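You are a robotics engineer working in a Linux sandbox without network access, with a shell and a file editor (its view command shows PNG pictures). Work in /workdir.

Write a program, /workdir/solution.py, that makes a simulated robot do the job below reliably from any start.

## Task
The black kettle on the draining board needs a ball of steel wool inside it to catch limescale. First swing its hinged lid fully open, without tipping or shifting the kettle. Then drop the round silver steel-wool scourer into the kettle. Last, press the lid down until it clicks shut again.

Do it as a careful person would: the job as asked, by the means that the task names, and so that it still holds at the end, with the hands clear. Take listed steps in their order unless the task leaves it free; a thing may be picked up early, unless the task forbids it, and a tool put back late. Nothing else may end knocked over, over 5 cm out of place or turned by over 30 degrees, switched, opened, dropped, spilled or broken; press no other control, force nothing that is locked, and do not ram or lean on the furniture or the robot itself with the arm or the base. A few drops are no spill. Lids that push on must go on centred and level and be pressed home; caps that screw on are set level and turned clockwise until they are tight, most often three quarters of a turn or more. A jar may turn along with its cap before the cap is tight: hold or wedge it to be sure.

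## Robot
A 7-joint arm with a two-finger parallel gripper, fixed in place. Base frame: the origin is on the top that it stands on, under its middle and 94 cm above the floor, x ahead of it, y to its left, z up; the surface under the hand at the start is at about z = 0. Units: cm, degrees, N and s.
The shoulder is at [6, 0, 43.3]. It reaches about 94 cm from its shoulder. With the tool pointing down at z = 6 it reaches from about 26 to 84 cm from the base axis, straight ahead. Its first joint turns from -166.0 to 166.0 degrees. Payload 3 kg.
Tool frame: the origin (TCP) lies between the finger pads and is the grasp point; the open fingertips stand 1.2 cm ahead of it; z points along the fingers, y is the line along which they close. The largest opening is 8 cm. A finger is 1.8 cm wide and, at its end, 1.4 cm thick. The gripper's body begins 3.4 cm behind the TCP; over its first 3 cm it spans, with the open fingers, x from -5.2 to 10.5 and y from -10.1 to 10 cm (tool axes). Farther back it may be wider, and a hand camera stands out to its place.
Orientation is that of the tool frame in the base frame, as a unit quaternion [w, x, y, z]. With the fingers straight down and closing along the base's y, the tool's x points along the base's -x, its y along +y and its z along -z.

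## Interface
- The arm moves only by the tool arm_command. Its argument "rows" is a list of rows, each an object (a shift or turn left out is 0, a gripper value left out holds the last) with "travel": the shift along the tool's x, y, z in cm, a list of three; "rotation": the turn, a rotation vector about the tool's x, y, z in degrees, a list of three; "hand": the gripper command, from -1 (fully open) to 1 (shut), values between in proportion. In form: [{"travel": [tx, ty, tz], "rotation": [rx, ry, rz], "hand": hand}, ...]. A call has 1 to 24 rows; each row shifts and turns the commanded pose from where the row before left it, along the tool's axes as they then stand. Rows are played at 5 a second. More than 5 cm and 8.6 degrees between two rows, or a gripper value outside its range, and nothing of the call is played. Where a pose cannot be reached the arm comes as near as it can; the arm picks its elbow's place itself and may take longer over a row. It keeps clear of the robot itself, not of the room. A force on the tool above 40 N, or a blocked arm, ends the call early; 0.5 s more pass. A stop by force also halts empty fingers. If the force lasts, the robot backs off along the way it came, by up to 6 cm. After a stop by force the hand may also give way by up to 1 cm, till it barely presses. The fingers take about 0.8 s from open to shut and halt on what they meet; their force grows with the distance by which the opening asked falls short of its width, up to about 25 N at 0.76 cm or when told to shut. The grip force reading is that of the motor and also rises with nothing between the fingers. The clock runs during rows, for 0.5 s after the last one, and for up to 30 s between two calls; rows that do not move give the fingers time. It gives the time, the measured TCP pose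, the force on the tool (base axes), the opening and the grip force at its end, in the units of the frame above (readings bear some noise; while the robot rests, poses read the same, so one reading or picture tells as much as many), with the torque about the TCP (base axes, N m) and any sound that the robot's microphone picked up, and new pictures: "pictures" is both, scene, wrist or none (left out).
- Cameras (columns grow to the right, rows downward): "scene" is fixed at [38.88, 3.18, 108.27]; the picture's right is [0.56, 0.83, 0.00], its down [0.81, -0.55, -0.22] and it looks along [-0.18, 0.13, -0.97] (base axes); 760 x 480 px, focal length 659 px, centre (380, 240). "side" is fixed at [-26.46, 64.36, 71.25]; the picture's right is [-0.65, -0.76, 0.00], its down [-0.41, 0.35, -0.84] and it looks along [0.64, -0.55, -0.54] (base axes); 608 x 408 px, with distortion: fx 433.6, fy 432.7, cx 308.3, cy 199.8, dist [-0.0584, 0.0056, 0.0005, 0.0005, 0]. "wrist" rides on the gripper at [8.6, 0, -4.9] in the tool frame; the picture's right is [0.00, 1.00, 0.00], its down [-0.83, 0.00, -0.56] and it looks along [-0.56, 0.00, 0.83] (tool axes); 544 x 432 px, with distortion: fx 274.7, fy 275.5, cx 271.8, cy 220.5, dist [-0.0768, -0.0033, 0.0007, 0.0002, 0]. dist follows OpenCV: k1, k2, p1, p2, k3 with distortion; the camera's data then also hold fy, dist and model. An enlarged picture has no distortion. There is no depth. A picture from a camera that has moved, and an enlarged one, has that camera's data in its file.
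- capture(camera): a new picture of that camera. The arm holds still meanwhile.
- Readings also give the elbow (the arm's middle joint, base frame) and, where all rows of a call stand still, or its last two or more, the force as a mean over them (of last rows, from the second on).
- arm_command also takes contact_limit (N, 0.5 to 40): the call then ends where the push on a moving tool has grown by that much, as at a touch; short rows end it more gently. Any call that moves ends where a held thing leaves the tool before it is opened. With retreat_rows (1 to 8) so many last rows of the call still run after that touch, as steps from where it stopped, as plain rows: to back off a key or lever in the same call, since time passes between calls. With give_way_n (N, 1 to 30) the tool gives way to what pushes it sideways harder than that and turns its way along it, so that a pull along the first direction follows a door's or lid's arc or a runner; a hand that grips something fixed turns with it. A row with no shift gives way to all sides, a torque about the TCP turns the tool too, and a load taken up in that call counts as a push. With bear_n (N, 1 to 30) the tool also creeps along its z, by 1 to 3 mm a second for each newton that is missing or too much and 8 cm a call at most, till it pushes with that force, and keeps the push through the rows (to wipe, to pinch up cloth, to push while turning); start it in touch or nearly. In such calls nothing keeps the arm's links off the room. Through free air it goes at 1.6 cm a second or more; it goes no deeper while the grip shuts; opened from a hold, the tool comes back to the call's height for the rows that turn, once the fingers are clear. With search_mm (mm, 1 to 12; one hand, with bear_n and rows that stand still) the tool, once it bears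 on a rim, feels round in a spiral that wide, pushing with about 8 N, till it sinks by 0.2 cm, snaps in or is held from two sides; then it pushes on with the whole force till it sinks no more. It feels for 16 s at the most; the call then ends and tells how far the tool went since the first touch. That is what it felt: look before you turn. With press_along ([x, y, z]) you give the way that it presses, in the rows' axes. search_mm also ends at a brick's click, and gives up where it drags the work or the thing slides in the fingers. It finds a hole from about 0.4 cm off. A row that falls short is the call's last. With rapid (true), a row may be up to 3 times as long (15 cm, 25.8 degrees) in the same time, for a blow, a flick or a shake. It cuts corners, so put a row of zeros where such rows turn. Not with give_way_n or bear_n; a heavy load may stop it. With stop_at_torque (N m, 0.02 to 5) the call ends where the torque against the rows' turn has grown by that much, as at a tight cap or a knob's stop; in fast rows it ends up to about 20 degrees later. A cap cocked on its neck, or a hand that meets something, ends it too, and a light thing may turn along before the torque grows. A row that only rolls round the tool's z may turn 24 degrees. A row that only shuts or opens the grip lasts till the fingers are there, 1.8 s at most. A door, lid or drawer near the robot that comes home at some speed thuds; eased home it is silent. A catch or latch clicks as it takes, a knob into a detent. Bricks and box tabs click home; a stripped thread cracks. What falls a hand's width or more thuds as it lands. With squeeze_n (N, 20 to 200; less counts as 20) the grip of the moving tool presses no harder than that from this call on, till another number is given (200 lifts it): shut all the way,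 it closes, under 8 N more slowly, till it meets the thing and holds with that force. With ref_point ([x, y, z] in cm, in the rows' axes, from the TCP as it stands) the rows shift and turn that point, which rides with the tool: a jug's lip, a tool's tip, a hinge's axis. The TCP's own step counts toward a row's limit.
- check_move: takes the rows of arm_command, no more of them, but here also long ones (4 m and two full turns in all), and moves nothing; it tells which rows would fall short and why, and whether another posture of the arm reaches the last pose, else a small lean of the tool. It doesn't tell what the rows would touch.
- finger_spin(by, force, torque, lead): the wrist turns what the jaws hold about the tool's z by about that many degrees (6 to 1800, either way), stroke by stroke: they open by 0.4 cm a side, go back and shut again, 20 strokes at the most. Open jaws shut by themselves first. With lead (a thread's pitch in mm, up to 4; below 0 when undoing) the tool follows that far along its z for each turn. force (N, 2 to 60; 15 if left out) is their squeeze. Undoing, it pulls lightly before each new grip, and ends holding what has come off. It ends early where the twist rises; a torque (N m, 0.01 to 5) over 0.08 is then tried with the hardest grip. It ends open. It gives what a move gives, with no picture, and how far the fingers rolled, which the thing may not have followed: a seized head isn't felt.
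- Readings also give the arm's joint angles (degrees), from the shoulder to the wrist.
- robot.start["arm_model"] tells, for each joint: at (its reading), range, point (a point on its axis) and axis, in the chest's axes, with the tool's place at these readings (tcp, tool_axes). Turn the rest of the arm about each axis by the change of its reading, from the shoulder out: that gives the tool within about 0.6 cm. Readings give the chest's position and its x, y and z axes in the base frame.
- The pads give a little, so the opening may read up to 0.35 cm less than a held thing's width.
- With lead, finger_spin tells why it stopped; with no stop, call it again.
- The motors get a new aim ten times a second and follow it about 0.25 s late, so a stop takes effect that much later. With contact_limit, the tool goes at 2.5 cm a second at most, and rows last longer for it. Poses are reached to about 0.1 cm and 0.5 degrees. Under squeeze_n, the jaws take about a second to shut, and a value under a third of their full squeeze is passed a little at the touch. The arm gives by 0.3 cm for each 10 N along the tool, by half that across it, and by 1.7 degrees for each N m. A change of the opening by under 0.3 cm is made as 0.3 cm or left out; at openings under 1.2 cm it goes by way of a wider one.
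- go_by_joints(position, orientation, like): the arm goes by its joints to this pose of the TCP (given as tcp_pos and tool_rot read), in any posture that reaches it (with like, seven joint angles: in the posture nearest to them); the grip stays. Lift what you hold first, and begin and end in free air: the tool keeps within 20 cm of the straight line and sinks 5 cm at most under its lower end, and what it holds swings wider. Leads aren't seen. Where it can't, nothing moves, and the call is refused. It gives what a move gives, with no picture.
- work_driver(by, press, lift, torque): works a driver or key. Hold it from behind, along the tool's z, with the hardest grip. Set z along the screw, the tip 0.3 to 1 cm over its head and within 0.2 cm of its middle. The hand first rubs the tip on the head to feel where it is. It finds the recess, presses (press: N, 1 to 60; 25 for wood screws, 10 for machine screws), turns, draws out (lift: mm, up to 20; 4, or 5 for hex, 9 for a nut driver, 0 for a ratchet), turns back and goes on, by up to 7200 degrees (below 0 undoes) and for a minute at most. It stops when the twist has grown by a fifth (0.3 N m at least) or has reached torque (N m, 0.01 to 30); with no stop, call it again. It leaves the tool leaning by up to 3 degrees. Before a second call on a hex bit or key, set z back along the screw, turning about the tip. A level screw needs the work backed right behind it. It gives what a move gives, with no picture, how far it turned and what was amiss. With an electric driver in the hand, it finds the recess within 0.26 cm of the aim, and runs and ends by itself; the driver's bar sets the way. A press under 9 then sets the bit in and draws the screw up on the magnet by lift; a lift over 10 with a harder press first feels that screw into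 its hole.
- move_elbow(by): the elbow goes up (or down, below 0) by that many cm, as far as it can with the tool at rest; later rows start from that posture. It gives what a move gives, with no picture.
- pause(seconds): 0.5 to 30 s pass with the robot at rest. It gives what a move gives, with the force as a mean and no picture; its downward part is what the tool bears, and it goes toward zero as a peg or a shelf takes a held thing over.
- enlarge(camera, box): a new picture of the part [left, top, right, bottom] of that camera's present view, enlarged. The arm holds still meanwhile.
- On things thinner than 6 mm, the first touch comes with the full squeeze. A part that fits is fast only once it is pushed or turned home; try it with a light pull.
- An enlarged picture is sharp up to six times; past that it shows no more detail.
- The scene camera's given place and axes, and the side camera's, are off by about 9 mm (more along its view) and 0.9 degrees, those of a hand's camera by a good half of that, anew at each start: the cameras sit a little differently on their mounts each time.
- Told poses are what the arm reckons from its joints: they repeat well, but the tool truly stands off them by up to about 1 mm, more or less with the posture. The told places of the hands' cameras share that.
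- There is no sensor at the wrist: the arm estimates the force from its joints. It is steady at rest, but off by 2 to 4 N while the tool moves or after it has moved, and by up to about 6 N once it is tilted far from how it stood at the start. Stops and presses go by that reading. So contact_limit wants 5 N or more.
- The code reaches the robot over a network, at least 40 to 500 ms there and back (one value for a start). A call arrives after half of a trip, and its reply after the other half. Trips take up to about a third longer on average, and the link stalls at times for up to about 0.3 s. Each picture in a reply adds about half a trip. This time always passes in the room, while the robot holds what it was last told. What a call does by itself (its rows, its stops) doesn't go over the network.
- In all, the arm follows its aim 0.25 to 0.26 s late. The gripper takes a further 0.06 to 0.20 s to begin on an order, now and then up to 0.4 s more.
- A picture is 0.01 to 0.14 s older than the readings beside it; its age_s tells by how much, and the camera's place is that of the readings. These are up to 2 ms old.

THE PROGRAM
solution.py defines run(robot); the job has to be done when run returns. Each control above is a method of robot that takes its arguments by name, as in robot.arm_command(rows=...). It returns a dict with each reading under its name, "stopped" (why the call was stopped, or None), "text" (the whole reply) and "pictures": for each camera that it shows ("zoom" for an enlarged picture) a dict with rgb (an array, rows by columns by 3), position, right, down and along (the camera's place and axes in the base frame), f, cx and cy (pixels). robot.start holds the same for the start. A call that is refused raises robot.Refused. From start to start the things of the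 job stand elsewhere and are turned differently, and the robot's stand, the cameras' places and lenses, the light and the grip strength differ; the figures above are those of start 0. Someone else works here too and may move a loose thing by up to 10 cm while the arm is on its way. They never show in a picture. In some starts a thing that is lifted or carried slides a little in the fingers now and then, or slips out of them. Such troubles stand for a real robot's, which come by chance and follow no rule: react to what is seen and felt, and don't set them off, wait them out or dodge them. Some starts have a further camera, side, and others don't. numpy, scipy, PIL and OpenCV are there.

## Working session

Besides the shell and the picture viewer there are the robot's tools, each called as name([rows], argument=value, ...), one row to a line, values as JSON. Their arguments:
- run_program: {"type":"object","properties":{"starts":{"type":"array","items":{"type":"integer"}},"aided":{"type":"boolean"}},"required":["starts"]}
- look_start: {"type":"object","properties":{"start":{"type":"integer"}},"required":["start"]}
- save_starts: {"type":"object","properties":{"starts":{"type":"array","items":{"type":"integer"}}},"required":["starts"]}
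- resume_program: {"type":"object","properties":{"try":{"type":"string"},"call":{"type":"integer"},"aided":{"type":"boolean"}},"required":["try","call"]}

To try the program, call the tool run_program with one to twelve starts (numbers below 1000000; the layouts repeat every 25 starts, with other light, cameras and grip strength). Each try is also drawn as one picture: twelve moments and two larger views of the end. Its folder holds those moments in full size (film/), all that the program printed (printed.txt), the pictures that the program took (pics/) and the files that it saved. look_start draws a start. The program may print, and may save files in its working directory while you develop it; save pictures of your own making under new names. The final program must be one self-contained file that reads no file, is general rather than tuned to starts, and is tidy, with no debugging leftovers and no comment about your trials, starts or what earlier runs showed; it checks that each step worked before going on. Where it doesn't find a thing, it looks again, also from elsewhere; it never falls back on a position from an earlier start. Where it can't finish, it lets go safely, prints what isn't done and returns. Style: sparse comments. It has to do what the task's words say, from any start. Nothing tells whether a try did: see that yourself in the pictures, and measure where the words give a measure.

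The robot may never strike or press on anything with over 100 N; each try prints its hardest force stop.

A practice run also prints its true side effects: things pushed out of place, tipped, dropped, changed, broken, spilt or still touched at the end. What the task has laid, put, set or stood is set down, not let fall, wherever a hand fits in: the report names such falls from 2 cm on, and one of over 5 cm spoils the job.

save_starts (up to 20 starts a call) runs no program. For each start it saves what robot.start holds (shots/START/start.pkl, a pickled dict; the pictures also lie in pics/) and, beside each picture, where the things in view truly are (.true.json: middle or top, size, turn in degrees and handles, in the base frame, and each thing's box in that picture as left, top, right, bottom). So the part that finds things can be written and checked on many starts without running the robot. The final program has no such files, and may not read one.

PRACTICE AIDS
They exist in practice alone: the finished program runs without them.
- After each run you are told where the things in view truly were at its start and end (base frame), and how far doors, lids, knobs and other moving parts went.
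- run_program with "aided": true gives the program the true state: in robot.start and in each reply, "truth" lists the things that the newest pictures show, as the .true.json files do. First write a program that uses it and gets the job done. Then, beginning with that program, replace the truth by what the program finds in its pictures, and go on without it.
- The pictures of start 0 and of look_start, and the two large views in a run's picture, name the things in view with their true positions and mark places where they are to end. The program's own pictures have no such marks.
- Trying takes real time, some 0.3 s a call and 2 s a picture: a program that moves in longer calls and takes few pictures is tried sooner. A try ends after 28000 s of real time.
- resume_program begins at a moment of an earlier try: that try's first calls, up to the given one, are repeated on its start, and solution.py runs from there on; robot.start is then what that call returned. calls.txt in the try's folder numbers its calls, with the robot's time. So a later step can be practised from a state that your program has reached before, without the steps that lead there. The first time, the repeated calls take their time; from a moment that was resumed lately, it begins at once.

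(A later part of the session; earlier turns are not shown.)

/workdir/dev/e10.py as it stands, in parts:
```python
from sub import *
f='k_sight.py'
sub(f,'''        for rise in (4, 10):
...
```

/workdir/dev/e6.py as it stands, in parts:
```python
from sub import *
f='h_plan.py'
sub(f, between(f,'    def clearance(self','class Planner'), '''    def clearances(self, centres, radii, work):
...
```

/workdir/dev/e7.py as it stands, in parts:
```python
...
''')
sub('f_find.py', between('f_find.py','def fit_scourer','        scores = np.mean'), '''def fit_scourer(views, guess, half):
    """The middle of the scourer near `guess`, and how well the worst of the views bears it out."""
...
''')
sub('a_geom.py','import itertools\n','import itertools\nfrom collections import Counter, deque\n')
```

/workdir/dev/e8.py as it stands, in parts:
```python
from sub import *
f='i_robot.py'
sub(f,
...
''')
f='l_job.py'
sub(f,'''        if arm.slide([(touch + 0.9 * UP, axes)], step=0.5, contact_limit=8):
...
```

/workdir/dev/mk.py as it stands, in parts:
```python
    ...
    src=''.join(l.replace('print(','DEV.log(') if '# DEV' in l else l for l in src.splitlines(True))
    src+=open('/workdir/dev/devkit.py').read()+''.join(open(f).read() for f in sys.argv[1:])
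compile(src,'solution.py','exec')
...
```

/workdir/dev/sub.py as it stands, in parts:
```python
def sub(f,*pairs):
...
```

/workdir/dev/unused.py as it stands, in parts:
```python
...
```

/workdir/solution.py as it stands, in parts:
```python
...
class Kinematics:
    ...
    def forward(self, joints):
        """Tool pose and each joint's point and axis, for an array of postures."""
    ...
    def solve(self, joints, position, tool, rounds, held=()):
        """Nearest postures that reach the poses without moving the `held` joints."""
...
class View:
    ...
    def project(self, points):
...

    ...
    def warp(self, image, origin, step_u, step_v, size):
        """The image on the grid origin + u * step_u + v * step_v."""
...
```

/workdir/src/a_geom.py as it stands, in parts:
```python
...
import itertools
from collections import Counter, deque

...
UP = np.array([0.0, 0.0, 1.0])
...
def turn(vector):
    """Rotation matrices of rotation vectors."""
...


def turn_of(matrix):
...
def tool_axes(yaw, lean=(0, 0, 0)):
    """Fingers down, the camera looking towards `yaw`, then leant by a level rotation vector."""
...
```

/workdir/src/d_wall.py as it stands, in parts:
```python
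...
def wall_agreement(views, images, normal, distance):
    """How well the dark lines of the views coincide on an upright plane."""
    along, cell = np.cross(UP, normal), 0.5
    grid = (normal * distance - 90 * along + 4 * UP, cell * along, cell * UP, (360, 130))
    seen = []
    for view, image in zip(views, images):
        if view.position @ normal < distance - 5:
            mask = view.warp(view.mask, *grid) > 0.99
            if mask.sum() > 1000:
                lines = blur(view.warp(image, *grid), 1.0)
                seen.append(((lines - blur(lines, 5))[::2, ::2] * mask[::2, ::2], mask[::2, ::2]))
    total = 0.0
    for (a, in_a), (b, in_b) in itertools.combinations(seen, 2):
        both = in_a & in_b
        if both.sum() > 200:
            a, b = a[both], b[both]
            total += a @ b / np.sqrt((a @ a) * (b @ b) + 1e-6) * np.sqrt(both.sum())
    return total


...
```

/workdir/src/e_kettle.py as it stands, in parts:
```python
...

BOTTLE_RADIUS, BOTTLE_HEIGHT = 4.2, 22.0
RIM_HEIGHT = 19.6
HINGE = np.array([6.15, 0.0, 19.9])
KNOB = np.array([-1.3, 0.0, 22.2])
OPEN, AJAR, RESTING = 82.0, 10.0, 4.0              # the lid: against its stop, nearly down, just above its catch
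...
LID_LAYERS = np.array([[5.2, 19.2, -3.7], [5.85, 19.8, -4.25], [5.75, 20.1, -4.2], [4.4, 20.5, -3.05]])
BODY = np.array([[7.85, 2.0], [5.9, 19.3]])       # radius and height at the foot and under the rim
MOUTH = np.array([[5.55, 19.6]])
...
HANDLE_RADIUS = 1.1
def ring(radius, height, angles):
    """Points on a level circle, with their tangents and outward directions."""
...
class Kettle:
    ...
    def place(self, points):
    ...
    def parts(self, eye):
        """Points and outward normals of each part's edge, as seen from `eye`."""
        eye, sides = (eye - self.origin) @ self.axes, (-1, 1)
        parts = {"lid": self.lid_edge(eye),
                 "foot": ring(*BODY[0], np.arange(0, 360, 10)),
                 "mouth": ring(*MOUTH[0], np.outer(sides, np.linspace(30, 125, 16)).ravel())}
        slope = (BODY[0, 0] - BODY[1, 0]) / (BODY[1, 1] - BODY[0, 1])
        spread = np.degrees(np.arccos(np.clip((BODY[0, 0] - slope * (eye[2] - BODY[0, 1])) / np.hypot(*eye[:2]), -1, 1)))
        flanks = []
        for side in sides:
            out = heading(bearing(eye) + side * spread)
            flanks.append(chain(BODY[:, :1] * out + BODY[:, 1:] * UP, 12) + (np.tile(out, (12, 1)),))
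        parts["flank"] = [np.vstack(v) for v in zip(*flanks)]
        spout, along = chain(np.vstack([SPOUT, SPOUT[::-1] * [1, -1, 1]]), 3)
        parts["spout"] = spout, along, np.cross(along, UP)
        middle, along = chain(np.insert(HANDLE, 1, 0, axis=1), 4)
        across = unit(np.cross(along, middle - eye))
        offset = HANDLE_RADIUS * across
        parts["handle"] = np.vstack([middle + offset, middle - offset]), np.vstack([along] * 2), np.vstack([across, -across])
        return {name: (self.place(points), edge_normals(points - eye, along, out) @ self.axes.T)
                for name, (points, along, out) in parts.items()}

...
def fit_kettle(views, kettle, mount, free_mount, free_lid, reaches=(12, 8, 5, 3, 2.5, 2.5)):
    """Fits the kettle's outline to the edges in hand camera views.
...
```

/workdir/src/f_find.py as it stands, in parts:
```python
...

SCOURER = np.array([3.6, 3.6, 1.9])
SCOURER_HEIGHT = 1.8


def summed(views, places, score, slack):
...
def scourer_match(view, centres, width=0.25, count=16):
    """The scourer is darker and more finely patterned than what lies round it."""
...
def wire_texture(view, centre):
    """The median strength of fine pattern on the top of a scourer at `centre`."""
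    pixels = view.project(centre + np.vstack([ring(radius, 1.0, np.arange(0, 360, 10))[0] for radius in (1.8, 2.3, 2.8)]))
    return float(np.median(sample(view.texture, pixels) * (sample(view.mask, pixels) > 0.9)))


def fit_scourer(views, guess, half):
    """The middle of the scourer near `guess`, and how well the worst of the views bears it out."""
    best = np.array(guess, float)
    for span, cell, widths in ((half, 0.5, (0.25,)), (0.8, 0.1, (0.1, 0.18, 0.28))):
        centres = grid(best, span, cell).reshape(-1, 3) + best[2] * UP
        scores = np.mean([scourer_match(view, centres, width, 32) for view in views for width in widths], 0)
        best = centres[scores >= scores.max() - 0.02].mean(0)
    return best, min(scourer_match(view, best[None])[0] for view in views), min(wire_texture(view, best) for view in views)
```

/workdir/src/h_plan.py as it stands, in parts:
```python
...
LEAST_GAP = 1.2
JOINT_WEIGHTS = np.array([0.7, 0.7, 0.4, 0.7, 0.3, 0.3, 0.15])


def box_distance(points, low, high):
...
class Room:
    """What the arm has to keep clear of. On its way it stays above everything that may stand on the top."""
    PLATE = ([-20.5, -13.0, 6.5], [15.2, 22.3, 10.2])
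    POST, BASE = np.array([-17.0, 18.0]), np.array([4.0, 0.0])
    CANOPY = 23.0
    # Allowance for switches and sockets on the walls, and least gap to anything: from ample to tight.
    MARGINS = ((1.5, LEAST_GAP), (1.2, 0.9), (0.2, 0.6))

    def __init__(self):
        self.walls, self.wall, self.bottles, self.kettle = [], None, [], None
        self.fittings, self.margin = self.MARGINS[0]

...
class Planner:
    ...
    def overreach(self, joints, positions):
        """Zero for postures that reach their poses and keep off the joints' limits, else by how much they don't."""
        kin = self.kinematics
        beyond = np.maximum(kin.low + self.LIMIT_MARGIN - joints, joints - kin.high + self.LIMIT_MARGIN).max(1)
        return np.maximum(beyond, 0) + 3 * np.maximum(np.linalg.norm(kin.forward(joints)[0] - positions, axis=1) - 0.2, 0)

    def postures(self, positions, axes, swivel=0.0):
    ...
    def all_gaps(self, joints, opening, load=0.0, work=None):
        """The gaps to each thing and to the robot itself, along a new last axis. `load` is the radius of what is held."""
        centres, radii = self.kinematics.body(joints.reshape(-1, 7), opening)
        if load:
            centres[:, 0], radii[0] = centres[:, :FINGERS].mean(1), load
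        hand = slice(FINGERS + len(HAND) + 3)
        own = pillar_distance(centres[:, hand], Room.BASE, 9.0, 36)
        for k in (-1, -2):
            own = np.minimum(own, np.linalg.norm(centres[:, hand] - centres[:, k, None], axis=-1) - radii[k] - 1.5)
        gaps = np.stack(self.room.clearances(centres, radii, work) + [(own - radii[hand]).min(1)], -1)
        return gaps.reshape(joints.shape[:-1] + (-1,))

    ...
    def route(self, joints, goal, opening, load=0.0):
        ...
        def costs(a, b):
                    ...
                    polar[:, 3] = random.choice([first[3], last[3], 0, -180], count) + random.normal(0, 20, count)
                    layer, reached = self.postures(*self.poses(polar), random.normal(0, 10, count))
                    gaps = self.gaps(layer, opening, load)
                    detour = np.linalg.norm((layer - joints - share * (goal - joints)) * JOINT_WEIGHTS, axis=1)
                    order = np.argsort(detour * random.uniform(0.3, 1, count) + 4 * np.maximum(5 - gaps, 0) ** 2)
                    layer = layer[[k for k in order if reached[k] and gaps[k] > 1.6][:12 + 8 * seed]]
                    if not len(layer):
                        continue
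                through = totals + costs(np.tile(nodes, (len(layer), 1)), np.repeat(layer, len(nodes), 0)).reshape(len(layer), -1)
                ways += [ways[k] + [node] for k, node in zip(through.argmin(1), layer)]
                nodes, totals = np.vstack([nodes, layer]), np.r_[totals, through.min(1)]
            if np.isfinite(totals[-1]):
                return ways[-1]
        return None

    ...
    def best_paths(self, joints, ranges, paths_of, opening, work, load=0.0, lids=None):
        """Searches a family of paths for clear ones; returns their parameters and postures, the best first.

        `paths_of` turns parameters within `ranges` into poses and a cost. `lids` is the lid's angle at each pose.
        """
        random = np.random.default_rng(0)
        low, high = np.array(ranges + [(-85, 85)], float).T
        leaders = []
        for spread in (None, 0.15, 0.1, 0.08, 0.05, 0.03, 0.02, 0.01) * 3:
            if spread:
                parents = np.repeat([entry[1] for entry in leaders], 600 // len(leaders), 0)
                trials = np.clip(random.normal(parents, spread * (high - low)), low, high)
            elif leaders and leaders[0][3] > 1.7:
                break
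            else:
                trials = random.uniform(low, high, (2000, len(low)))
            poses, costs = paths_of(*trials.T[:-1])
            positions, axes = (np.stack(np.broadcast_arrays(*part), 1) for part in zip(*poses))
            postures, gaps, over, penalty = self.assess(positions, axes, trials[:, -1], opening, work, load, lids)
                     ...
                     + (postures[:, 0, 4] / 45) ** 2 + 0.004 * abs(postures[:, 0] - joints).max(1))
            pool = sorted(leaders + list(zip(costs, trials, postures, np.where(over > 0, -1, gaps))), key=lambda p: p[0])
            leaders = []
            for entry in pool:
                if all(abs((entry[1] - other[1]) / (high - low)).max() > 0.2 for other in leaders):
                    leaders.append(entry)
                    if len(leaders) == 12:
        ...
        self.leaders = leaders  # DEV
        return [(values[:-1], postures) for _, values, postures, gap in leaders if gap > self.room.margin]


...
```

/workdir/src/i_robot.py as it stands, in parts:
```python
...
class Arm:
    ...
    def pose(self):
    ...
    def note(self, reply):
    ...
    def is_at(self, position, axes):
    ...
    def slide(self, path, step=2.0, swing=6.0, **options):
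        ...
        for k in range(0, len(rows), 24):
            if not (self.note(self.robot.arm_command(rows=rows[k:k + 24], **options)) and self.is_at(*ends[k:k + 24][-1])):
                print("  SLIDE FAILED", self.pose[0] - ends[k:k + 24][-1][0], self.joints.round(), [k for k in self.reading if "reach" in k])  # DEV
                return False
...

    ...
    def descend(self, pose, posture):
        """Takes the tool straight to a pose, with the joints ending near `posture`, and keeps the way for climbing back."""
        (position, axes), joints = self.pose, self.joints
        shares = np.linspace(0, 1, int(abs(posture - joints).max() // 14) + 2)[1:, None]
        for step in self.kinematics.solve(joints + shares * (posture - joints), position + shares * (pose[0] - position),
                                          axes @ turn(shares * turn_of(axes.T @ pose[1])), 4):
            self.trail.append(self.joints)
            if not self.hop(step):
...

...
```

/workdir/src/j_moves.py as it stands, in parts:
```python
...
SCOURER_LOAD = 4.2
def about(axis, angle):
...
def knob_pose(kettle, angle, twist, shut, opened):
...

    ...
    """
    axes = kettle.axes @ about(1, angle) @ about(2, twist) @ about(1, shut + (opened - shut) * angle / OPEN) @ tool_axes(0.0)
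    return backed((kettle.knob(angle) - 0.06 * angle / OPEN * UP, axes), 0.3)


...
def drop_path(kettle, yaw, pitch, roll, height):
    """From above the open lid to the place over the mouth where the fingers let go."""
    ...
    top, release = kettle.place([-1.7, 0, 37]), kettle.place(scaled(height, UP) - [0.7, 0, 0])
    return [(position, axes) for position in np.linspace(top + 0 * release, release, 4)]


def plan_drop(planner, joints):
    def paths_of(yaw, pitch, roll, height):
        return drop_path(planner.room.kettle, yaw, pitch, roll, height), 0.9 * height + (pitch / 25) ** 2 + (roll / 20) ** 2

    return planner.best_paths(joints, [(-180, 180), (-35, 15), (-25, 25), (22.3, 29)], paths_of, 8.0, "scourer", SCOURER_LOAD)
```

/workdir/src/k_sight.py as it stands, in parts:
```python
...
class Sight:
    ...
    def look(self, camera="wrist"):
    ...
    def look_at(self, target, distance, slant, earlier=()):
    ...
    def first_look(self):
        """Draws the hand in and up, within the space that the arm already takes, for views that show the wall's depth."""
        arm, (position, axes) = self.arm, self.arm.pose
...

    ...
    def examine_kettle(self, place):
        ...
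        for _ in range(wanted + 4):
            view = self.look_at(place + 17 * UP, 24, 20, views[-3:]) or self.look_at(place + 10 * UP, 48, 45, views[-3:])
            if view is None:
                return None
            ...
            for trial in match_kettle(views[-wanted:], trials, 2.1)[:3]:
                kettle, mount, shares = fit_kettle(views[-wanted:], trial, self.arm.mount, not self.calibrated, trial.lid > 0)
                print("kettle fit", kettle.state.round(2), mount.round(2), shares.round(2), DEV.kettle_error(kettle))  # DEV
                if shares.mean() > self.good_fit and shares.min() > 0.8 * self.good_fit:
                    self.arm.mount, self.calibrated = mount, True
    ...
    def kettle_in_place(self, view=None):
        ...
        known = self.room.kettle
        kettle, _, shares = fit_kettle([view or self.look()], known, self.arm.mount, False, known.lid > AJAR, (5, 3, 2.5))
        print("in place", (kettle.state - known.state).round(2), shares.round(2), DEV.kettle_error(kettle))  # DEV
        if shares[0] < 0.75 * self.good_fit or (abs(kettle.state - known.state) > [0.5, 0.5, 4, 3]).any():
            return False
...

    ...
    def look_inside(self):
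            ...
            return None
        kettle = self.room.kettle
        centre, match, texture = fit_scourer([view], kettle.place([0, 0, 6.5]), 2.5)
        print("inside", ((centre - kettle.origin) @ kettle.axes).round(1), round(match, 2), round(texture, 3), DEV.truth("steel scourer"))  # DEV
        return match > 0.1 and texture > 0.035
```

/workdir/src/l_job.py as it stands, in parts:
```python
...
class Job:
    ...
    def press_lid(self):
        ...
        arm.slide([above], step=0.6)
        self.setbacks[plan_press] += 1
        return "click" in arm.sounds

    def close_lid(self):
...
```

```bash
cd /workdir/dev; cat > /tmp/tidy.py <<'E'
import sys; sys.path.insert(0,'/workdir/dev')
from sub import *
sub('d_wall.py',
"    grid = (normal * distance","    plane = (normal * distance",
"view.warp(view.mask, *grid)","view.warp(view.mask, *plane)",
"view.warp(image, *grid)","view.warp(image, *plane)")
sub('e_kettle.py',
"""        spread = np.degrees(np.arccos(np.clip((BODY[0, 0] - slope * (eye[2] - BODY[0, 1])) / np.hypot(*eye[:2]), -1, 1)))
""","""        radius_at_eye = BODY[0, 0] - slope * (eye[2] - BODY[0, 1])
        spread = np.degrees(np.arccos(np.clip(radius_at_eye / np.hypot(*eye[:2]), -1, 1)))
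""",
"""        offset = HANDLE_RADIUS * across
        parts["handle"] = np.vstack([middle + offset, middle - offset]), np.vstack([along] * 2), np.vstack([across, -across])
""","""        out = np.vstack([across, -across])
        parts["handle"] = np.vstack([middle] * 2) + HANDLE_RADIUS * out, np.vstack([along] * 2), out
""",
"BODY = np.array([[7.85, 2.0], [5.9, 19.3]])       #","BODY = np.array([[7.85, 2.0], [5.9, 19.3]])        #",
"BOTTLE_RADIUS, BOTTLE_HEIGHT = 4.2, 22.0\n","",
"RIM_HEIGHT = 19.6\n","RIM_HEIGHT = 19.6\n")
sub('f_find.py',
"SCOURER_HEIGHT = 1.8\n","SCOURER_HEIGHT = 1.8\nBOTTLE_RADIUS, BOTTLE_HEIGHT = 4.2, 22.0\n",
"SCOURER = np.array([3.6, 3.6, 1.9])\n","SCOURER = np.array([3.6, 3.6, 1.9])                # half axes\n",
"""    pixels = view.project(centre + np.vstack([ring(radius, 1.0, np.arange(0, 360, 10))[0] for radius in (1.8, 2.3, 2.8)]))
""","""    top = np.vstack([ring(radius, 1.0, np.arange(0, 360, 10))[0] for radius in (1.8, 2.3, 2.8)])
    pixels = view.project(centre + top)
""",
"""    return best, min(scourer_match(view, best[None])[0] for view in views), min(wire_texture(view, best) for view in views)
""","""    match = min(scourer_match(view, best[None])[0] for view in views)
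    return best, match, min(wire_texture(view, best) for view in views)
""")
sub('h_plan.py',
"""        return np.maximum(beyond, 0) + 3 * np.maximum(np.linalg.norm(kin.forward(joints)[0] - positions, axis=1) - 0.2, 0)
""","""        short = np.linalg.norm(kin.forward(joints)[0] - positions, axis=1) - 0.2
        return np.maximum(beyond, 0) + 3 * np.maximum(short, 0)
""",
"The gaps to each thing and to the robot itself, along a new last axis. `load` is the radius of what is held.",
"The gaps to each thing and to the robot, along a new last axis. `load` is the radius of what is held.",
"""                through = totals + costs(np.tile(nodes, (len(layer), 1)), np.repeat(layer, len(nodes), 0)).reshape(len(layer), -1)
""","""                legs = costs(np.tile(nodes, (len(layer), 1)), np.repeat(layer, len(nodes), 0))
                through = totals + legs.reshape(len(layer), -1)
""",
"""            pool = sorted(leaders + list(zip(costs, trials, postures, np.where(over > 0, -1, gaps))), key=lambda p: p[0])
            leaders = []
            for entry in pool:
                if all(abs((entry[1] - other[1]) / (high - low)).max() > 0.2 for other in leaders):
""","""            pool = leaders + list(map(Path, costs, trials, postures, np.where(over > 0, -1, gaps)))
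            leaders = []
            for entry in sorted(pool, key=lambda path: path.cost):
                if all(abs((entry.values - other.values) / (high - low)).max() > 0.2 for other in leaders):
""",
"np.repeat([entry[1] for entry in leaders]","np.repeat([path.values for path in leaders]",
"leaders[0][3] > 1.7","leaders[0].gap > 1.7",
"[(values[:-1], postures) for _, values, postures, gap in leaders if gap > self.room.margin]",
"[(path.values[:-1], path.postures) for path in leaders if path.gap > self.room.margin]",
"JOINT_WEIGHTS = np.array([0.7, 0.7, 0.4, 0.7, 0.3, 0.3, 0.15])\n",
"JOINT_WEIGHTS = np.array([0.7, 0.7, 0.4, 0.7, 0.3, 0.3, 0.15])\nPath = namedtuple(\"Path\", \"cost values postures gap\")\n",
"""    PLATE = ([-20.5, -13.0, 6.5], [15.2, 22.3, 10.2])
""","""    # The robot's own stand.
    PLATE = ([-20.5, -13.0, 6.5], [15.2, 22.3, 10.2])
""")
sub('a_geom.py',"from collections import Counter, deque","from collections import Counter, deque, namedtuple")
sub('i_robot.py',
"""            if not (self.note(self.robot.arm_command(rows=rows[k:k + 24], **options)) and self.is_at(*ends[k:k + 24][-1])):
""","""            finished = self.note(self.robot.arm_command(rows=rows[k:k + 24], **options))
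            if not (finished and self.is_at(*ends[k:k + 24][-1])):
""",
"Takes the tool straight to a pose, with the joints ending near `posture`, and keeps the way for climbing back.",
"Takes the tool straight to a pose, with the joints ending near `posture`, and keeps the way back.",
"""        for step in self.kinematics.solve(joints + shares * (posture - joints), position + shares * (pose[0] - position),
                                          axes @ turn(shares * turn_of(axes.T @ pose[1])), 4):
""","""        line = position + shares * (pose[0] - position), axes @ turn(shares * turn_of(axes.T @ pose[1]))
        for step in self.kinematics.solve(joints + shares * (posture - joints), *line, 4):
""")
sub('j_moves.py',
"""    axes = kettle.axes @ about(1, angle) @ about(2, twist) @ about(1, shut + (opened - shut) * angle / OPEN) @ tool_axes(0.0)
""","""    pitch = shut + (opened - shut) * angle / OPEN
    axes = kettle.axes @ about(1, angle) @ about(2, twist) @ about(1, pitch) @ tool_axes(0.0)
""",
"""        return drop_path(planner.room.kettle, yaw, pitch, roll, height), 0.9 * height + (pitch / 25) ** 2 + (roll / 20) ** 2

    return planner.best_paths(joints, [(-180, 180), (-35, 15), (-25, 25), (22.3, 29)], paths_of, 8.0, "scourer", SCOURER_LOAD)
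""","""        cost = 0.9 * height + (pitch / 25) ** 2 + (roll / 20) ** 2
        return drop_path(planner.room.kettle, yaw, pitch, roll, height), cost

    ranges = [(-180, 180), (-35, 15), (-25, 25), (22.3, 29)]
    return planner.best_paths(joints, ranges, paths_of, 8.0, "scourer", SCOURER_LOAD)
""",
"np.linspace(top + 0 * release, release, 4)","np.linspace(top, release, 4)")
sub('k_sight.py',
"Draws the hand in and up, within the space that the arm already takes, for views that show the wall's depth.",
"Draws the hand in and up, within the space that the arm already takes, to see the walls in depth.",
"""            view = self.look_at(place + 17 * UP, 24, 20, views[-3:]) or self.look_at(place + 10 * UP, 48, 45, views[-3:])
""","""            view = (self.look_at(place + 17 * UP, 24, 20, views[-3:])
                    or self.look_at(place + 10 * UP, 48, 45, views[-3:]))
""",
"""                kettle, mount, shares = fit_kettle(views[-wanted:], trial, self.arm.mount, not self.calibrated, trial.lid > 0)
""","""                kettle, mount, shares = fit_kettle(views[-wanted:], trial, self.arm.mount,
                                                   free_mount=not self.calibrated, free_lid=trial.lid > 0)
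""",
"""        kettle, _, shares = fit_kettle([view or self.look()], known, self.arm.mount, False, known.lid > AJAR, (5, 3, 2.5))
""","""        kettle, _, shares = fit_kettle([view or self.look()], known, self.arm.mount,
                                       free_mount=False, free_lid=known.lid > AJAR, reaches=(5, 3, 2.5))
""",
"""        centre, match, texture = fit_scourer([view], kettle.place([0, 0, 6.5]), 2.5)
        print("inside", ((centre - kettle.origin) @ kettle.axes).round(1), round(match, 2)""",
"""        _, match, texture = fit_scourer([view], self.room.kettle.place([0, 0, 6.5]), 2.5)
        print("inside", round(match, 2)""",
"""        kettle = self.room.kettle
        _, match""","""        _, match""")
sub('l_job.py',
"""        self.setbacks[plan_press] += 1
        return "click" in arm.sounds
""","""        clicked = "click" in arm.sounds
        self.setbacks[plan_press] += not clicked
        return clicked
""")
E
python3 /tmp/tidy.py; sed -i "s/open(f).read().rstrip('\\\\n')+'\\\\n\\\\n' for/open(f).read().strip('\\\\n')+'\\\\n\\\\n\\\\n' for/" mk.py; head -2 mk.py; python3 mk.py final; cd ..; awk 'length>120 {print FILENAME":"FNR": "length": "$0}' solution.py; python3 dev/unused.py; grep -n -B3 -A2 "^# ----" solution.py | head -40; python3 - <<'E'
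import numpy as np
print(np.linspace(np.zeros(3),np.ones((5,3)),4).shape)
E
```

```text
import sys,glob,re
src=''.join(open(f).read().strip('\n')+'\n\n\n' for f in sorted(glob.glob('/workdir/src/[a-x]_*.py'))).rstrip()+'\n'
never used ['_', '__init__', 'run']
73-    return np.stack(np.meshgrid(steps, steps, [0.0]), -1)[:, :, 0] + np.multiply(centre, [1, 1, 0])
74-
75-
76:# ---------------------------------------------------------------- the arm's shape and reach
77-
78-CAMERA_AT = np.array([8.6, 0.0, -4.9])
--
142-        return np.concatenate([hand, np.stack([c for c, _ in links], 1)], 1), np.r_[radii, [r for _, r in links]]
143-
144-
145:# ---------------------------------------------------------------- pictures
146-
147-class View:
--
237-    return pixels + offset[:, None] * outward, outward, seen & (rise[row, k] > 0.035), seen
238-
239-
240:# ---------------------------------------------------------------- walls
241-
242-def room_yaw(views):
--
292-    return weights @ distances[k - 1:k + 2] / weights.sum(), relief[k]
293-
294-
295:# ---------------------------------------------------------------- the kettle
296-
297-RIM_HEIGHT = 19.6
--
474-    return Kettle(*values[:4]), values[4:], shares
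475-
476-
477:# ---------------------------------------------------------------- searching the top
478-
479-SCOURER = np.array([3.6, 3.6, 1.9])                # half axes
--
569-    return best, match, min(wire_texture(view, best) for view in views)
570-
571-
572:# ---------------------------------------------------------------- obstacles and paths
573-
(4, 5, 3)
```

run_program(starts=[37,150,151,152,153,154,155,156,157,158,159,160], aided=false)

```text
start 37: the simulator could not run this start; take another

start 150: the program ran to its end; ended at 147 s after 82 calls; force stops 0; side effects: none; picture: runs/020_start150/film.png
truly, at the start (base frame, cm): kettle lid middle [36.1, 10.0, 19.9], turned to -0.0 degrees (shut 0.0, open 82.0); steel scourer middle [29.1, 42.3, 1.8], turned 0.0 degrees; kettle middle [34.9, 12.6, 9.8], turned 118.0 degrees; kitchen light switch middle [58.4, -3.1, 34.1], turned to 5.0 degrees (shut -5.0, open 5.0); washing-up liquid bottle flip lid middle [41.7, 42.7, 20.6], turned to 176.0 degrees (shut 0.0, open 185.0); washing-up liquid bottle cap middle [43.5, 45.0, 20.3], turned -39.0 degrees; kettle switch middle [42.3, 19.1, 2.2], turned to -0.0 degrees (shut 0.0, open 14.0); tap lever middle [82.2, 39.9, 31.0], turned to -0.0 degrees (shut 0.0, open 26.0); tap temperature swivel middle [84.2, 38.0, 30.5], turned to 0.0 degrees (shut -45.0, open 45.0)
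truly, at the end (base frame, cm): kettle lid middle [36.2, 10.1, 19.9], turned to -0.0 degrees (shut 0.0, open 82.0); steel scourer middle [34.4, 10.4, 5.9], turned 52.0 degrees; kettle middle [35.0, 12.6, 9.8], turned 117.0 degrees; kitchen light switch middle [58.4, -3.1, 34.1], turned to 5.0 degrees (shut -5.0, open 5.0); kettle switch middle [42.5, 19.1, 2.2], turned to 0.0 degrees (shut 0.0, open 14.0); washing-up liquid bottle flip lid middle [41.7, 42.7, 20.6], turned to 176.0 degrees (shut 0.0, open 185.0); washing-up liquid bottle cap middle [43.5, 45.0, 20.3], turned -39.0 degrees; washing-up liquid bottle middle [43.5, 45.0, 10.2], turned -39.0 degrees
truly, parts that move: kettle lid turns from 0 (shut) to 82 (open) degrees: -0 at the start, -0 to 82 on the way, -0 at the end; kitchen light switch turns from -5 (shut) to 5 (open) degrees: 5 at the start, 5 to 5 on the way, 5 at the end; washing-up liquid bottle flip lid turns from 0 (shut) to 185 (open) degrees: 176 at the start, 176 to 176 on the way, 176 at the end; kettle switch turns from 0 (shut) to 14 (open) degrees: -0 at the start, -0 to -0 on the way, 0 at the end; tap lever turns from 0 (shut) to 26 (open) degrees: -0 at the start, -0 to -0 on the way, -0 at the end; tap temperature swivel turns from -45 (shut) to 45 (open) degrees: 0 at the start, 0 to 0 on the way, 0 at the end

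start 151: the program ran to its end; ended at 149 s after 84 calls; force stops 0; side effects: none; picture: runs/020_start151/film.png
truly, at the start (base frame, cm): kettle lid middle [24.8, 31.7, 19.9], turned to -0.0 degrees (shut 0.0, open 82.0); steel scourer middle [-4.8, 45.4, 1.8], turned 89.0 degrees; kettle middle [22.6, 30.0, 9.8], turned -140.0 degrees; kitchen light switch middle [43.5, 44.1, 34.1], turned to 5.0 degrees (shut -5.0, open 5.0); washing-up liquid bottle flip lid middle [4.2, 64.7, 20.6], turned to 176.0 degrees (shut 0.0, open 185.0)
truly, at the end (base frame, cm): kettle lid middle [24.8, 31.9, 19.9], turned to -0.0 degrees (shut 0.0, open 82.0); steel scourer middle [24.8, 32.6, 5.9], turned 59.0 degrees; kettle middle [22.6, 30.1, 9.8], turned -140.0 degrees; kitchen light switch middle [43.5, 44.1, 34.1], turned to 5.0 degrees (shut -5.0, open 5.0); kettle switch middle [14.5, 35.9, 2.2], turned to 0.0 degrees (shut 0.0, open 14.0); washing-up liquid bottle flip lid middle [4.2, 64.7, 20.6], turned to 176.0 degrees (shut 0.0, open 185.0); washing-up liquid bottle cap middle [3.9, 67.6, 20.3], turned 6.0 degrees
truly, parts that move: kettle lid turns from 0 (shut) to 82 (open) degrees: -0 at the start, -0 to 82 on the way, -0 at the end; kitchen light switch turns from -5 (shut) to 5 (open) degrees: 5 at the start, 5 to 5 on the way, 5 at the end; washing-up liquid bottle flip lid turns from 0 (shut) to 185 (open) degrees: 176 at the start, 176 to 176 on the way, 176 at the end; kettle switch turns from 0 (shut) to 14 (open) degrees: -0 at the start, -0 to -0 on the way, 0 at the end

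start 152: the program ran to its end; ended at 139 s after 83 calls; force stops 0; side effects: none; picture: runs/020_start152/film.png
truly, at the start (base frame, cm): kettle lid middle [40.1, 19.9, 19.9], turned to -0.0 degrees (shut 0.0, open 82.0); steel scourer middle [30.1, 36.8, 1.8], turned -154.0 degrees; kettle middle [41.7, 17.6, 9.8], turned -54.0 degrees; kitchen light switch middle [58.4, -3.1, 34.1], turned to 5.0 degrees (shut -5.0, open 5.0)
truly, at the end (base frame, cm): kettle lid middle [40.0, 19.9, 19.9], turned to -0.0 degrees (shut 0.0, open 82.0); steel scourer middle [41.2, 20.0, 5.9], turned 154.0 degrees; kettle middle [41.6, 17.6, 9.8], turned -54.0 degrees; washing-up liquid bottle flip lid middle [39.8, 44.7, 20.6], turned to 176.0 degrees (shut 0.0, open 185.0); washing-up liquid bottle cap middle [41.6, 46.9, 20.3], turned -39.0 degrees; kitchen light switch middle [58.4, -3.1, 34.1], turned to 5.0 degrees (shut -5.0, open 5.0); kettle switch middle [35.2, 10.0, 2.2], turned to 0.0 degrees (shut 0.0, open 14.0); washing-up liquid bottle middle [41.6, 46.9, 10.2], turned -39.0 degrees
truly, parts that move: kettle lid turns from 0 (shut) to 82 (open) degrees: -0 at the start, -0 to 82 on the way, -0 at the end; kitchen light switch turns from -5 (shut) to 5 (open) degrees: 5 at the start, 5 to 5 on the way, 5 at the end; washing-up liquid bottle flip lid turns from 0 (shut) to 185 (open) degrees: 176 at the start, 176 to 176 on the way, 176 at the end; kettle switch turns from 0 (shut) to 14 (open) degrees: -0 at the start, -0 to -0 on the way, 0 at the end; tap lever turns from 0 (shut) to 26 (open) degrees: -0 at the start, -0 to -0 on the way, -0 at the end; tap temperature swivel turns from -45 (shut) to 45 (open) degrees: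 0 at the start, 0 to 0 on the way, 0 at the end

start 153: the program ran to its end; ended at 145 s after 85 calls; force stops 0; side effects: none; picture: runs/020_start153/film.png
truly, at the start (base frame, cm): kettle lid middle [45.4, 4.6, 19.9], turned to -0.0 degrees (shut 0.0, open 82.0); steel scourer middle [26.7, 37.6, 1.8], turned -35.0 degrees; kettle middle [47.8, 3.2, 9.8], turned -29.0 degrees; kitchen light switch middle [58.4, -3.1, 34.1], turned to 5.0 degrees (shut -5.0, open 5.0)
truly, at the end (base frame, cm): kettle lid middle [45.2, 4.7, 19.9], turned to -0.0 degrees (shut 0.0, open 82.0); steel scourer middle [46.0, 5.6, 5.9], turned -56.0 degrees; kettle middle [47.6, 3.4, 9.8], turned -29.0 degrees; kitchen light switch middle [58.4, -3.1, 34.1], turned to 5.0 degrees (shut -5.0, open 5.0); kettle switch middle [45.1, -6.3, 2.2], turned to 0.0 degrees (shut 0.0, open 14.0); washing-up liquid bottle flip lid middle [47.9, 36.6, 20.6], turned to 176.0 degrees (shut 0.0, open 185.0); washing-up liquid bottle cap middle [49.7, 38.8, 20.3], turned -39.0 degrees; washing-up liquid bottle middle [49.7, 38.8, 10.2], turned -39.0 degrees
truly, parts that move: kettle lid turns from 0 (shut) to 82 (open) degrees: -0 at the start, -0 to 82 on the way, -0 at the end; kitchen light switch turns from -5 (shut) to 5 (open) degrees: 5 at the start, 5 to 5 on the way, 5 at the end; washing-up liquid bottle flip lid turns from 0 (shut) to 185 (open) degrees: 176 at the start, 176 to 176 on the way, 176 at the end; kettle switch turns from 0 (shut) to 14 (open) degrees: -0 at the start, -0 to -0 on the way, 0 at the end; tap lever turns from 0 (shut) to 26 (open) degrees: -0 at the start, -0 to -0 on the way, -0 at the end; tap temperature swivel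 turns from -45 (shut) to 45 (open) degrees: 0 at the start, 0 to 0 on the way, 0 at the end

start 154: the program ran to its end; ended at 154 s after 87 calls; force stops 0; side effects: none; picture: runs/020_start154/film.png
truly, at the start (base frame, cm): kettle lid middle [46.2, 11.3, 19.9], turned to -0.0 degrees (shut 0.0, open 82.0); steel scourer middle [16.1, 34.9, 1.8], turned 132.0 degrees; kettle middle [44.1, 13.2, 9.8], turned 138.0 degrees; kitchen light switch middle [51.3, 4.0, 34.1], turned to 5.0 degrees (shut -5.0, open 5.0)
truly, at the end (base frame, cm): kettle lid middle [45.9, 11.3, 19.9], turned to -0.0 degrees (shut 0.0, open 82.0); steel scourer middle [46.7, 9.9, 5.9], turned -127.0 degrees; kettle middle [44.0, 13.3, 9.8], turned 135.0 degrees; kitchen light switch middle [51.3, 4.0, 34.1], turned to 5.0 degrees (shut -5.0, open 5.0); washing-up liquid bottle flip lid middle [41.8, 32.4, 20.6], turned to 176.0 degrees (shut 0.0, open 185.0); washing-up liquid bottle cap middle [43.6, 34.6, 20.3], turned -39.0 degrees; kettle switch middle [49.0, 21.8, 2.2], turned to 0.0 degrees (shut 0.0, open 14.0); washing-up liquid bottle middle [43.6, 34.6, 10.2], turned -39.0 degrees
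truly, parts that move: kettle lid turns from 0 (shut) to 82 (open) degrees: -0 at the start, -0 to 82 on the way, -0 at the end; kitchen light switch turns from -5 (shut) to 5 (open) degrees: 5 at the start, 5 to 5 on the way, 5 at the end; washing-up liquid bottle flip lid turns from 0 (shut) to 185 (open) degrees: 176 at the start, 176 to 176 on the way, 176 at the end; kettle switch turns from 0 (shut) to 14 (open) degrees: -0 at the start, -0 to -0 on the way, 0 at the end; tap lever turns from 0 (shut) to 26 (open) degrees: -0 at the start, -0 to -0 on the way, -0 at the end; tap temperature swivel turns from -45 (shut) to 45 (open) degrees: 0 at the start, 0 to 0 on the way, 0 at the end

start 155: the program ran to its end; ended at 197 s after 102 calls; force stops 0; side effects: none; picture: runs/020_start155/film.png
truly, at the start (base frame, cm): kettle lid middle [40.4, -2.9, 19.9], turned to -0.0 degrees (shut 0.0, open 82.0); steel scourer middle [15.7, 28.3, 1.8], turned -131.0 degrees; kettle middle [37.6, -3.4, 9.8], turned -170.0 degrees; kitchen light switch middle [58.4, -3.1, 34.1], turned to 5.0 degrees (shut -5.0, open 5.0); kettle switch middle [33.6, 5.7, 2.2], turned to -0.0 degrees (shut 0.0, open 14.0)
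truly, at the end (base frame, cm): kettle lid middle [40.4, -2.8, 19.9], turned to -0.0 degrees (shut 0.0, open 82.0); steel scourer middle [40.1, -4.5, 6.0], turned 11.0 degrees; kettle middle [37.6, -3.2, 9.8], turned -171.0 degrees; kitchen light switch middle [58.4, -3.1, 34.1], turned to 5.0 degrees (shut -5.0, open 5.0); washing-up liquid bottle flip lid middle [49.2, 25.7, 20.6], turned to 176.0 degrees (shut 0.0, open 185.0); kettle switch middle [33.7, 5.9, 2.2], turned to 0.0 degrees (shut 0.0, open 14.0); washing-up liquid bottle cap middle [51.0, 27.9, 20.3], turned -39.0 degrees; washing-up liquid bottle middle [51.0, 27.9, 10.2], turned -39.0 degrees
truly, parts that move: kettle lid turns from 0 (shut) to 82 (open) degrees: -0 at the start, -0 to 82 on the way, -0 at the end; kitchen light switch turns from -5 (shut) to 5 (open) degrees: 5 at the start, 5 to 5 on the way, 5 at the end; kettle switch turns from 0 (shut) to 14 (open) degrees: -0 at the start, -0 to -0 on the way, 0 at the end; washing-up liquid bottle flip lid turns from 0 (shut) to 185 (open) degrees: 176 at the start, 176 to 176 on the way, 176 at the end; tap spout turns from -75 (shut) to 75 (open) degrees: -27.8 at the start, -27.8 to -27.8 on the way, -27.8 at the end; tap lever turns from 0 (shut) to 26 (open) degrees: -0 at the start, -0 to -0 on the way, -0 at the end; tap temperature swivel turns from -45 (shut) to 45 (open) degrees: 0 at the start, 0 to 0 on the way, 0 at the end

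start 156: the program ran to its end; ended at 180 s after 93 calls; force stops 0; side effects: none; picture: runs/020_start156/film.png
truly, at the start (base frame, cm): kettle lid middle [38.7, -1.8, 19.9], turned to -0.0 degrees (shut 0.0, open 82.0); steel scourer middle [22.3, 27.3, 1.8], turned -26.0 degrees; kettle middle [41.0, -3.4, 9.8], turned -34.0 degrees; kitchen light switch middle [31.4, 30.1, 34.1], turned to 5.0 degrees (shut -5.0, open 5.0); kettle switch middle [37.7, -12.7, 2.2], turned to -0.0 degrees (shut 0.0, open 14.0)
truly, at the end (base frame, cm): kettle lid middle [38.6, -1.6, 19.9], turned to -0.0 degrees (shut 0.0, open 82.0); steel scourer middle [41.3, -0.3, 5.9], turned -136.0 degrees; kettle middle [40.9, -3.2, 9.8], turned -34.0 degrees; kitchen light switch middle [31.4, 30.1, 34.1], turned to 5.0 degrees (shut -5.0, open 5.0); kettle switch middle [37.5, -12.6, 2.2], turned to 0.0 degrees (shut 0.0, open 14.0)
truly, parts that move: kettle lid turns from 0 (shut) to 82 (open) degrees: -0 at the start, -0 to 82 on the way, -0 at the end; kitchen light switch turns from -5 (shut) to 5 (open) degrees: 5 at the start, 5 to 5 on the way, 5 at the end; kettle switch turns from 0 (shut) to 14 (open) degrees: -0 at the start, -0 to -0 on the way, 0 at the end; washing-up liquid bottle flip lid turns from 0 (shut) to 185 (open) degrees: 176 at the start, 176 to 176 on the way, 176 at the end; tap spout turns from -75 (shut) to 75 (open) degrees: -27.8 at the start, -27.8 to -27.8 on the way, -27.8 at the end

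start 157: the program ran to its end; ended at 182 s after 118 calls; force stops 0; side effects: none; picture: runs/020_start157/film.png
truly, at the start (base frame, cm): kettle lid middle [60.1, 14.6, 19.9], turned to -0.0 degrees (shut 0.0, open 82.0); steel scourer middle [33.2, 27.2, 1.8], turned 162.0 degrees; kettle middle [57.7, 16.1, 9.8], turned 149.0 degrees; kitchen light switch middle [58.4, -3.1, 34.1], turned to 5.0 degrees (shut -5.0, open 5.0)
truly, at the end (base frame, cm): kettle lid middle [60.1, 14.6, 19.9], turned to -0.0 degrees (shut 0.0, open 82.0); steel scourer middle [60.6, 13.4, 5.9], turned 111.0 degrees; kettle middle [57.7, 16.1, 9.8], turned 148.0 degrees; kitchen light switch middle [58.4, -3.1, 34.1], turned to 5.0 degrees (shut -5.0, open 5.0); washing-up liquid bottle flip lid middle [57.8, 34.3, 20.6], turned to 176.0 degrees (shut 0.0, open 185.0); washing-up liquid bottle cap middle [59.6, 36.6, 20.3], turned -39.0 degrees; kettle switch middle [60.7, 25.6, 2.2], turned to 0.0 degrees (shut 0.0, open 14.0); washing-up liquid bottle middle [59.6, 36.6, 10.2], turned -39.0 degrees; tap temperature swivel middle [84.2, 38.0, 30.5], turned to 0.0 degrees (shut -45.0, open 45.0); tap lever middle [82.2, 39.9, 31.0], turned to -0.0 degrees (shut 0.0, open 26.0); tap spout middle [84.1, 46.2, 19.8], turned to -27.8 degrees (shut -75.0, open 75.0)
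truly, parts that move: kettle lid turns from 0 (shut) to 82 (open) degrees: -0 at the start, -0 to 82 on the way, -0 at the end; kitchen light switch turns from -5 (shut) to 5 (open) degrees: 5 at the start, 5 to 5 on the way, 5 at the end; washing-up liquid bottle flip lid turns from 0 (shut) to 185 (open) degrees: 176 at the start, 176 to 176 on the way, 176 at the end; kettle switch turns from 0 (shut) to 14 (open) degrees: -0 at the start, -0 to -0 on the way, 0 at the end; tap lever turns from 0 (shut) to 26 (open) degrees: -0 at the start, -0 to -0 on the way, -0 at the end; tap temperature swivel turns from -45 (shut) to 45 (open) degrees: 0 at the start, 0 to 0 on the way, 0 at the end; tap spout turns from -75 (shut) to 75 (open) degrees: -27.8 at the start, -27.8 to -27.8 on the way, -27.8 at the end

start 158: the program ran to its end; ended at 168 s after 109 calls; force stops 0; side effects: none; picture: runs/020_start158/film.png
truly, at the start (base frame, cm): kettle lid middle [22.1, 27.9, 19.9], turned to -0.0 degrees (shut 0.0, open 82.0); steel scourer middle [0.6, 41.1, 1.8], turned -175.0 degrees; kettle middle [19.4, 27.2, 9.8], turned -166.0 degrees
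truly, at the end (base frame, cm): kettle lid middle [22.1, 28.0, 19.9], turned to -0.0 degrees (shut 0.0, open 82.0); steel scourer middle [22.7, 27.7, 5.9], turned -78.0 degrees; kettle middle [19.4, 27.4, 9.8], turned -167.0 degrees; kitchen light switch middle [43.5, 39.1, 34.1], turned to 5.0 degrees (shut -5.0, open 5.0); kettle switch middle [14.9, 36.3, 2.2], turned to 0.0 degrees (shut 0.0, open 14.0); washing-up liquid bottle flip lid middle [16.6, 69.3, 20.6], turned to 176.0 degrees (shut 0.0, open 185.0)
truly, parts that move: kettle lid turns from 0 (shut) to 82 (open) degrees: -0 at the start, -0 to 82 on the way, -0 at the end; kitchen light switch turns from -5 (shut) to 5 (open) degrees: 5 at the start, 5 to 5 on the way, 5 at the end; washing-up liquid bottle flip lid turns from 0 (shut) to 185 (open) degrees: 176 at the start, 176 to 176 on the way, 176 at the end; kettle switch turns from 0 (shut) to 14 (open) degrees: -0 at the start, -0 to -0 on the way, 0 at the end

start 159: the program ran to its end; ended at 259 s after 151 calls; force stops 0; side effects: none; picture: runs/020_start159/film.png
truly, at the start (base frame, cm): kettle lid middle [3.0, -31.3, 19.9], turned to -0.0 degrees (shut 0.0, open 82.0); steel scourer middle [27.8, -29.1, 1.8], turned 1.0 degrees; kettle middle [1.6, -33.7, 9.8], turned -118.0 degrees; kitchen light switch middle [30.1, -31.4, 34.1], turned to 5.0 degrees (shut -5.0, open 5.0)
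truly, at the end (base frame, cm): kettle lid middle [3.0, -31.2, 19.9], turned to -0.0 degrees (shut 0.0, open 82.0); steel scourer middle [3.1, -30.7, 6.0], turned 100.0 degrees; kettle middle [1.6, -33.6, 9.8], turned -118.0 degrees; kitchen light switch middle [30.1, -31.4, 34.1], turned to 5.0 degrees (shut -5.0, open 5.0); kettle switch middle [-8.0, -31.2, 2.2], turned to 0.0 degrees (shut 0.0, open 14.0); washing-up liquid bottle flip lid middle [29.9, -1.9, 20.6], turned to 176.0 degrees (shut 0.0, open 185.0); washing-up liquid bottle cap middle [31.7, 0.3, 20.3], turned -39.0 degrees
truly, parts that move: kettle lid turns from 0 (shut) to 82 (open) degrees: -0 at the start, -0 to 82 on the way, -0 at the end; kitchen light switch turns from -5 (shut) to 5 (open) degrees: 5 at the start, 5 to 5 on the way, 5 at the end; kettle switch turns from 0 (shut) to 14 (open) degrees: -0 at the start, -0 to -0 on the way, 0 at the end; washing-up liquid bottle flip lid turns from 0 (shut) to 185 (open) degrees: 176 at the start, 176 to 176 on the way, 176 at the end; tap spout turns from -75 (shut) to 75 (open) degrees: -27.8 at the start, -27.8 to -27.8 on the way, -27.8 at the end; tap temperature swivel turns from -45 (shut) to 45 (open) degrees: 0 at the start, 0 to 0 on the way, 0 at the end; tap lever turns from 0 (shut) to 26 (open) degrees: -0 at the start, -0 to -0 on the way, -0 at the end

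start 160: the program ran to its end; ended at 163 s after 99 calls; force stops 0; side effects: none; picture: runs/020_start160/film.png
truly, at the start (base frame, cm): kettle lid middle [14.4, -32.3, 19.9], turned to -0.0 degrees (shut 0.0, open 82.0); steel scourer middle [38.3, 1.4, 1.8], turned 178.0 degrees; kettle middle [11.6, -32.4, 9.8], turned -177.0 degrees; kitchen light switch middle [37.2, -24.3, 34.1], turned to 5.0 degrees (shut -5.0, open 5.0)
truly, at the end (base frame, cm): kettle lid middle [14.4, -32.3, 19.9], turned to -0.0 degrees (shut 0.0, open 82.0); steel scourer middle [14.3, -33.6, 5.9], turned -157.0 degrees; kettle middle [11.6, -32.3, 9.8], turned -178.0 degrees; kitchen light switch middle [37.2, -24.3, 34.1], turned to 5.0 degrees (shut -5.0, open 5.0); kettle switch middle [8.9, -22.7, 2.2], turned to 0.0 degrees (shut 0.0, open 14.0)
truly, parts that move: kettle lid turns from 0 (shut) to 82 (open) degrees: -0 at the start, -0 to 81.8 on the way, -0 at the end; kitchen light switch turns from -5 (shut) to 5 (open) degrees: 5 at the start, 5 to 5 on the way, 5 at the end; kettle switch turns from 0 (shut) to 14 (open) degrees: -0 at the start, -0 to -0 on the way, 0 at the end; washing-up liquid bottle flip lid turns from 0 (shut) to 185 (open) degrees: 176 at the start, 176 to 176 on the way, 176 at the end; tap lever turns from 0 (shut) to 26 (open) degrees: -0 at the start, -0 to -0 on the way, -0 at the end; tap temperature swivel turns from -45 (shut) to 45 (open) degrees: 0 at the start, 0 to 0 on the way, 0 at the end; tap spout turns from -75 (shut) to 75 (open) degrees: -27.8 at the start, -27.8 to -27.8 on the way, -27.8 at the end
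```

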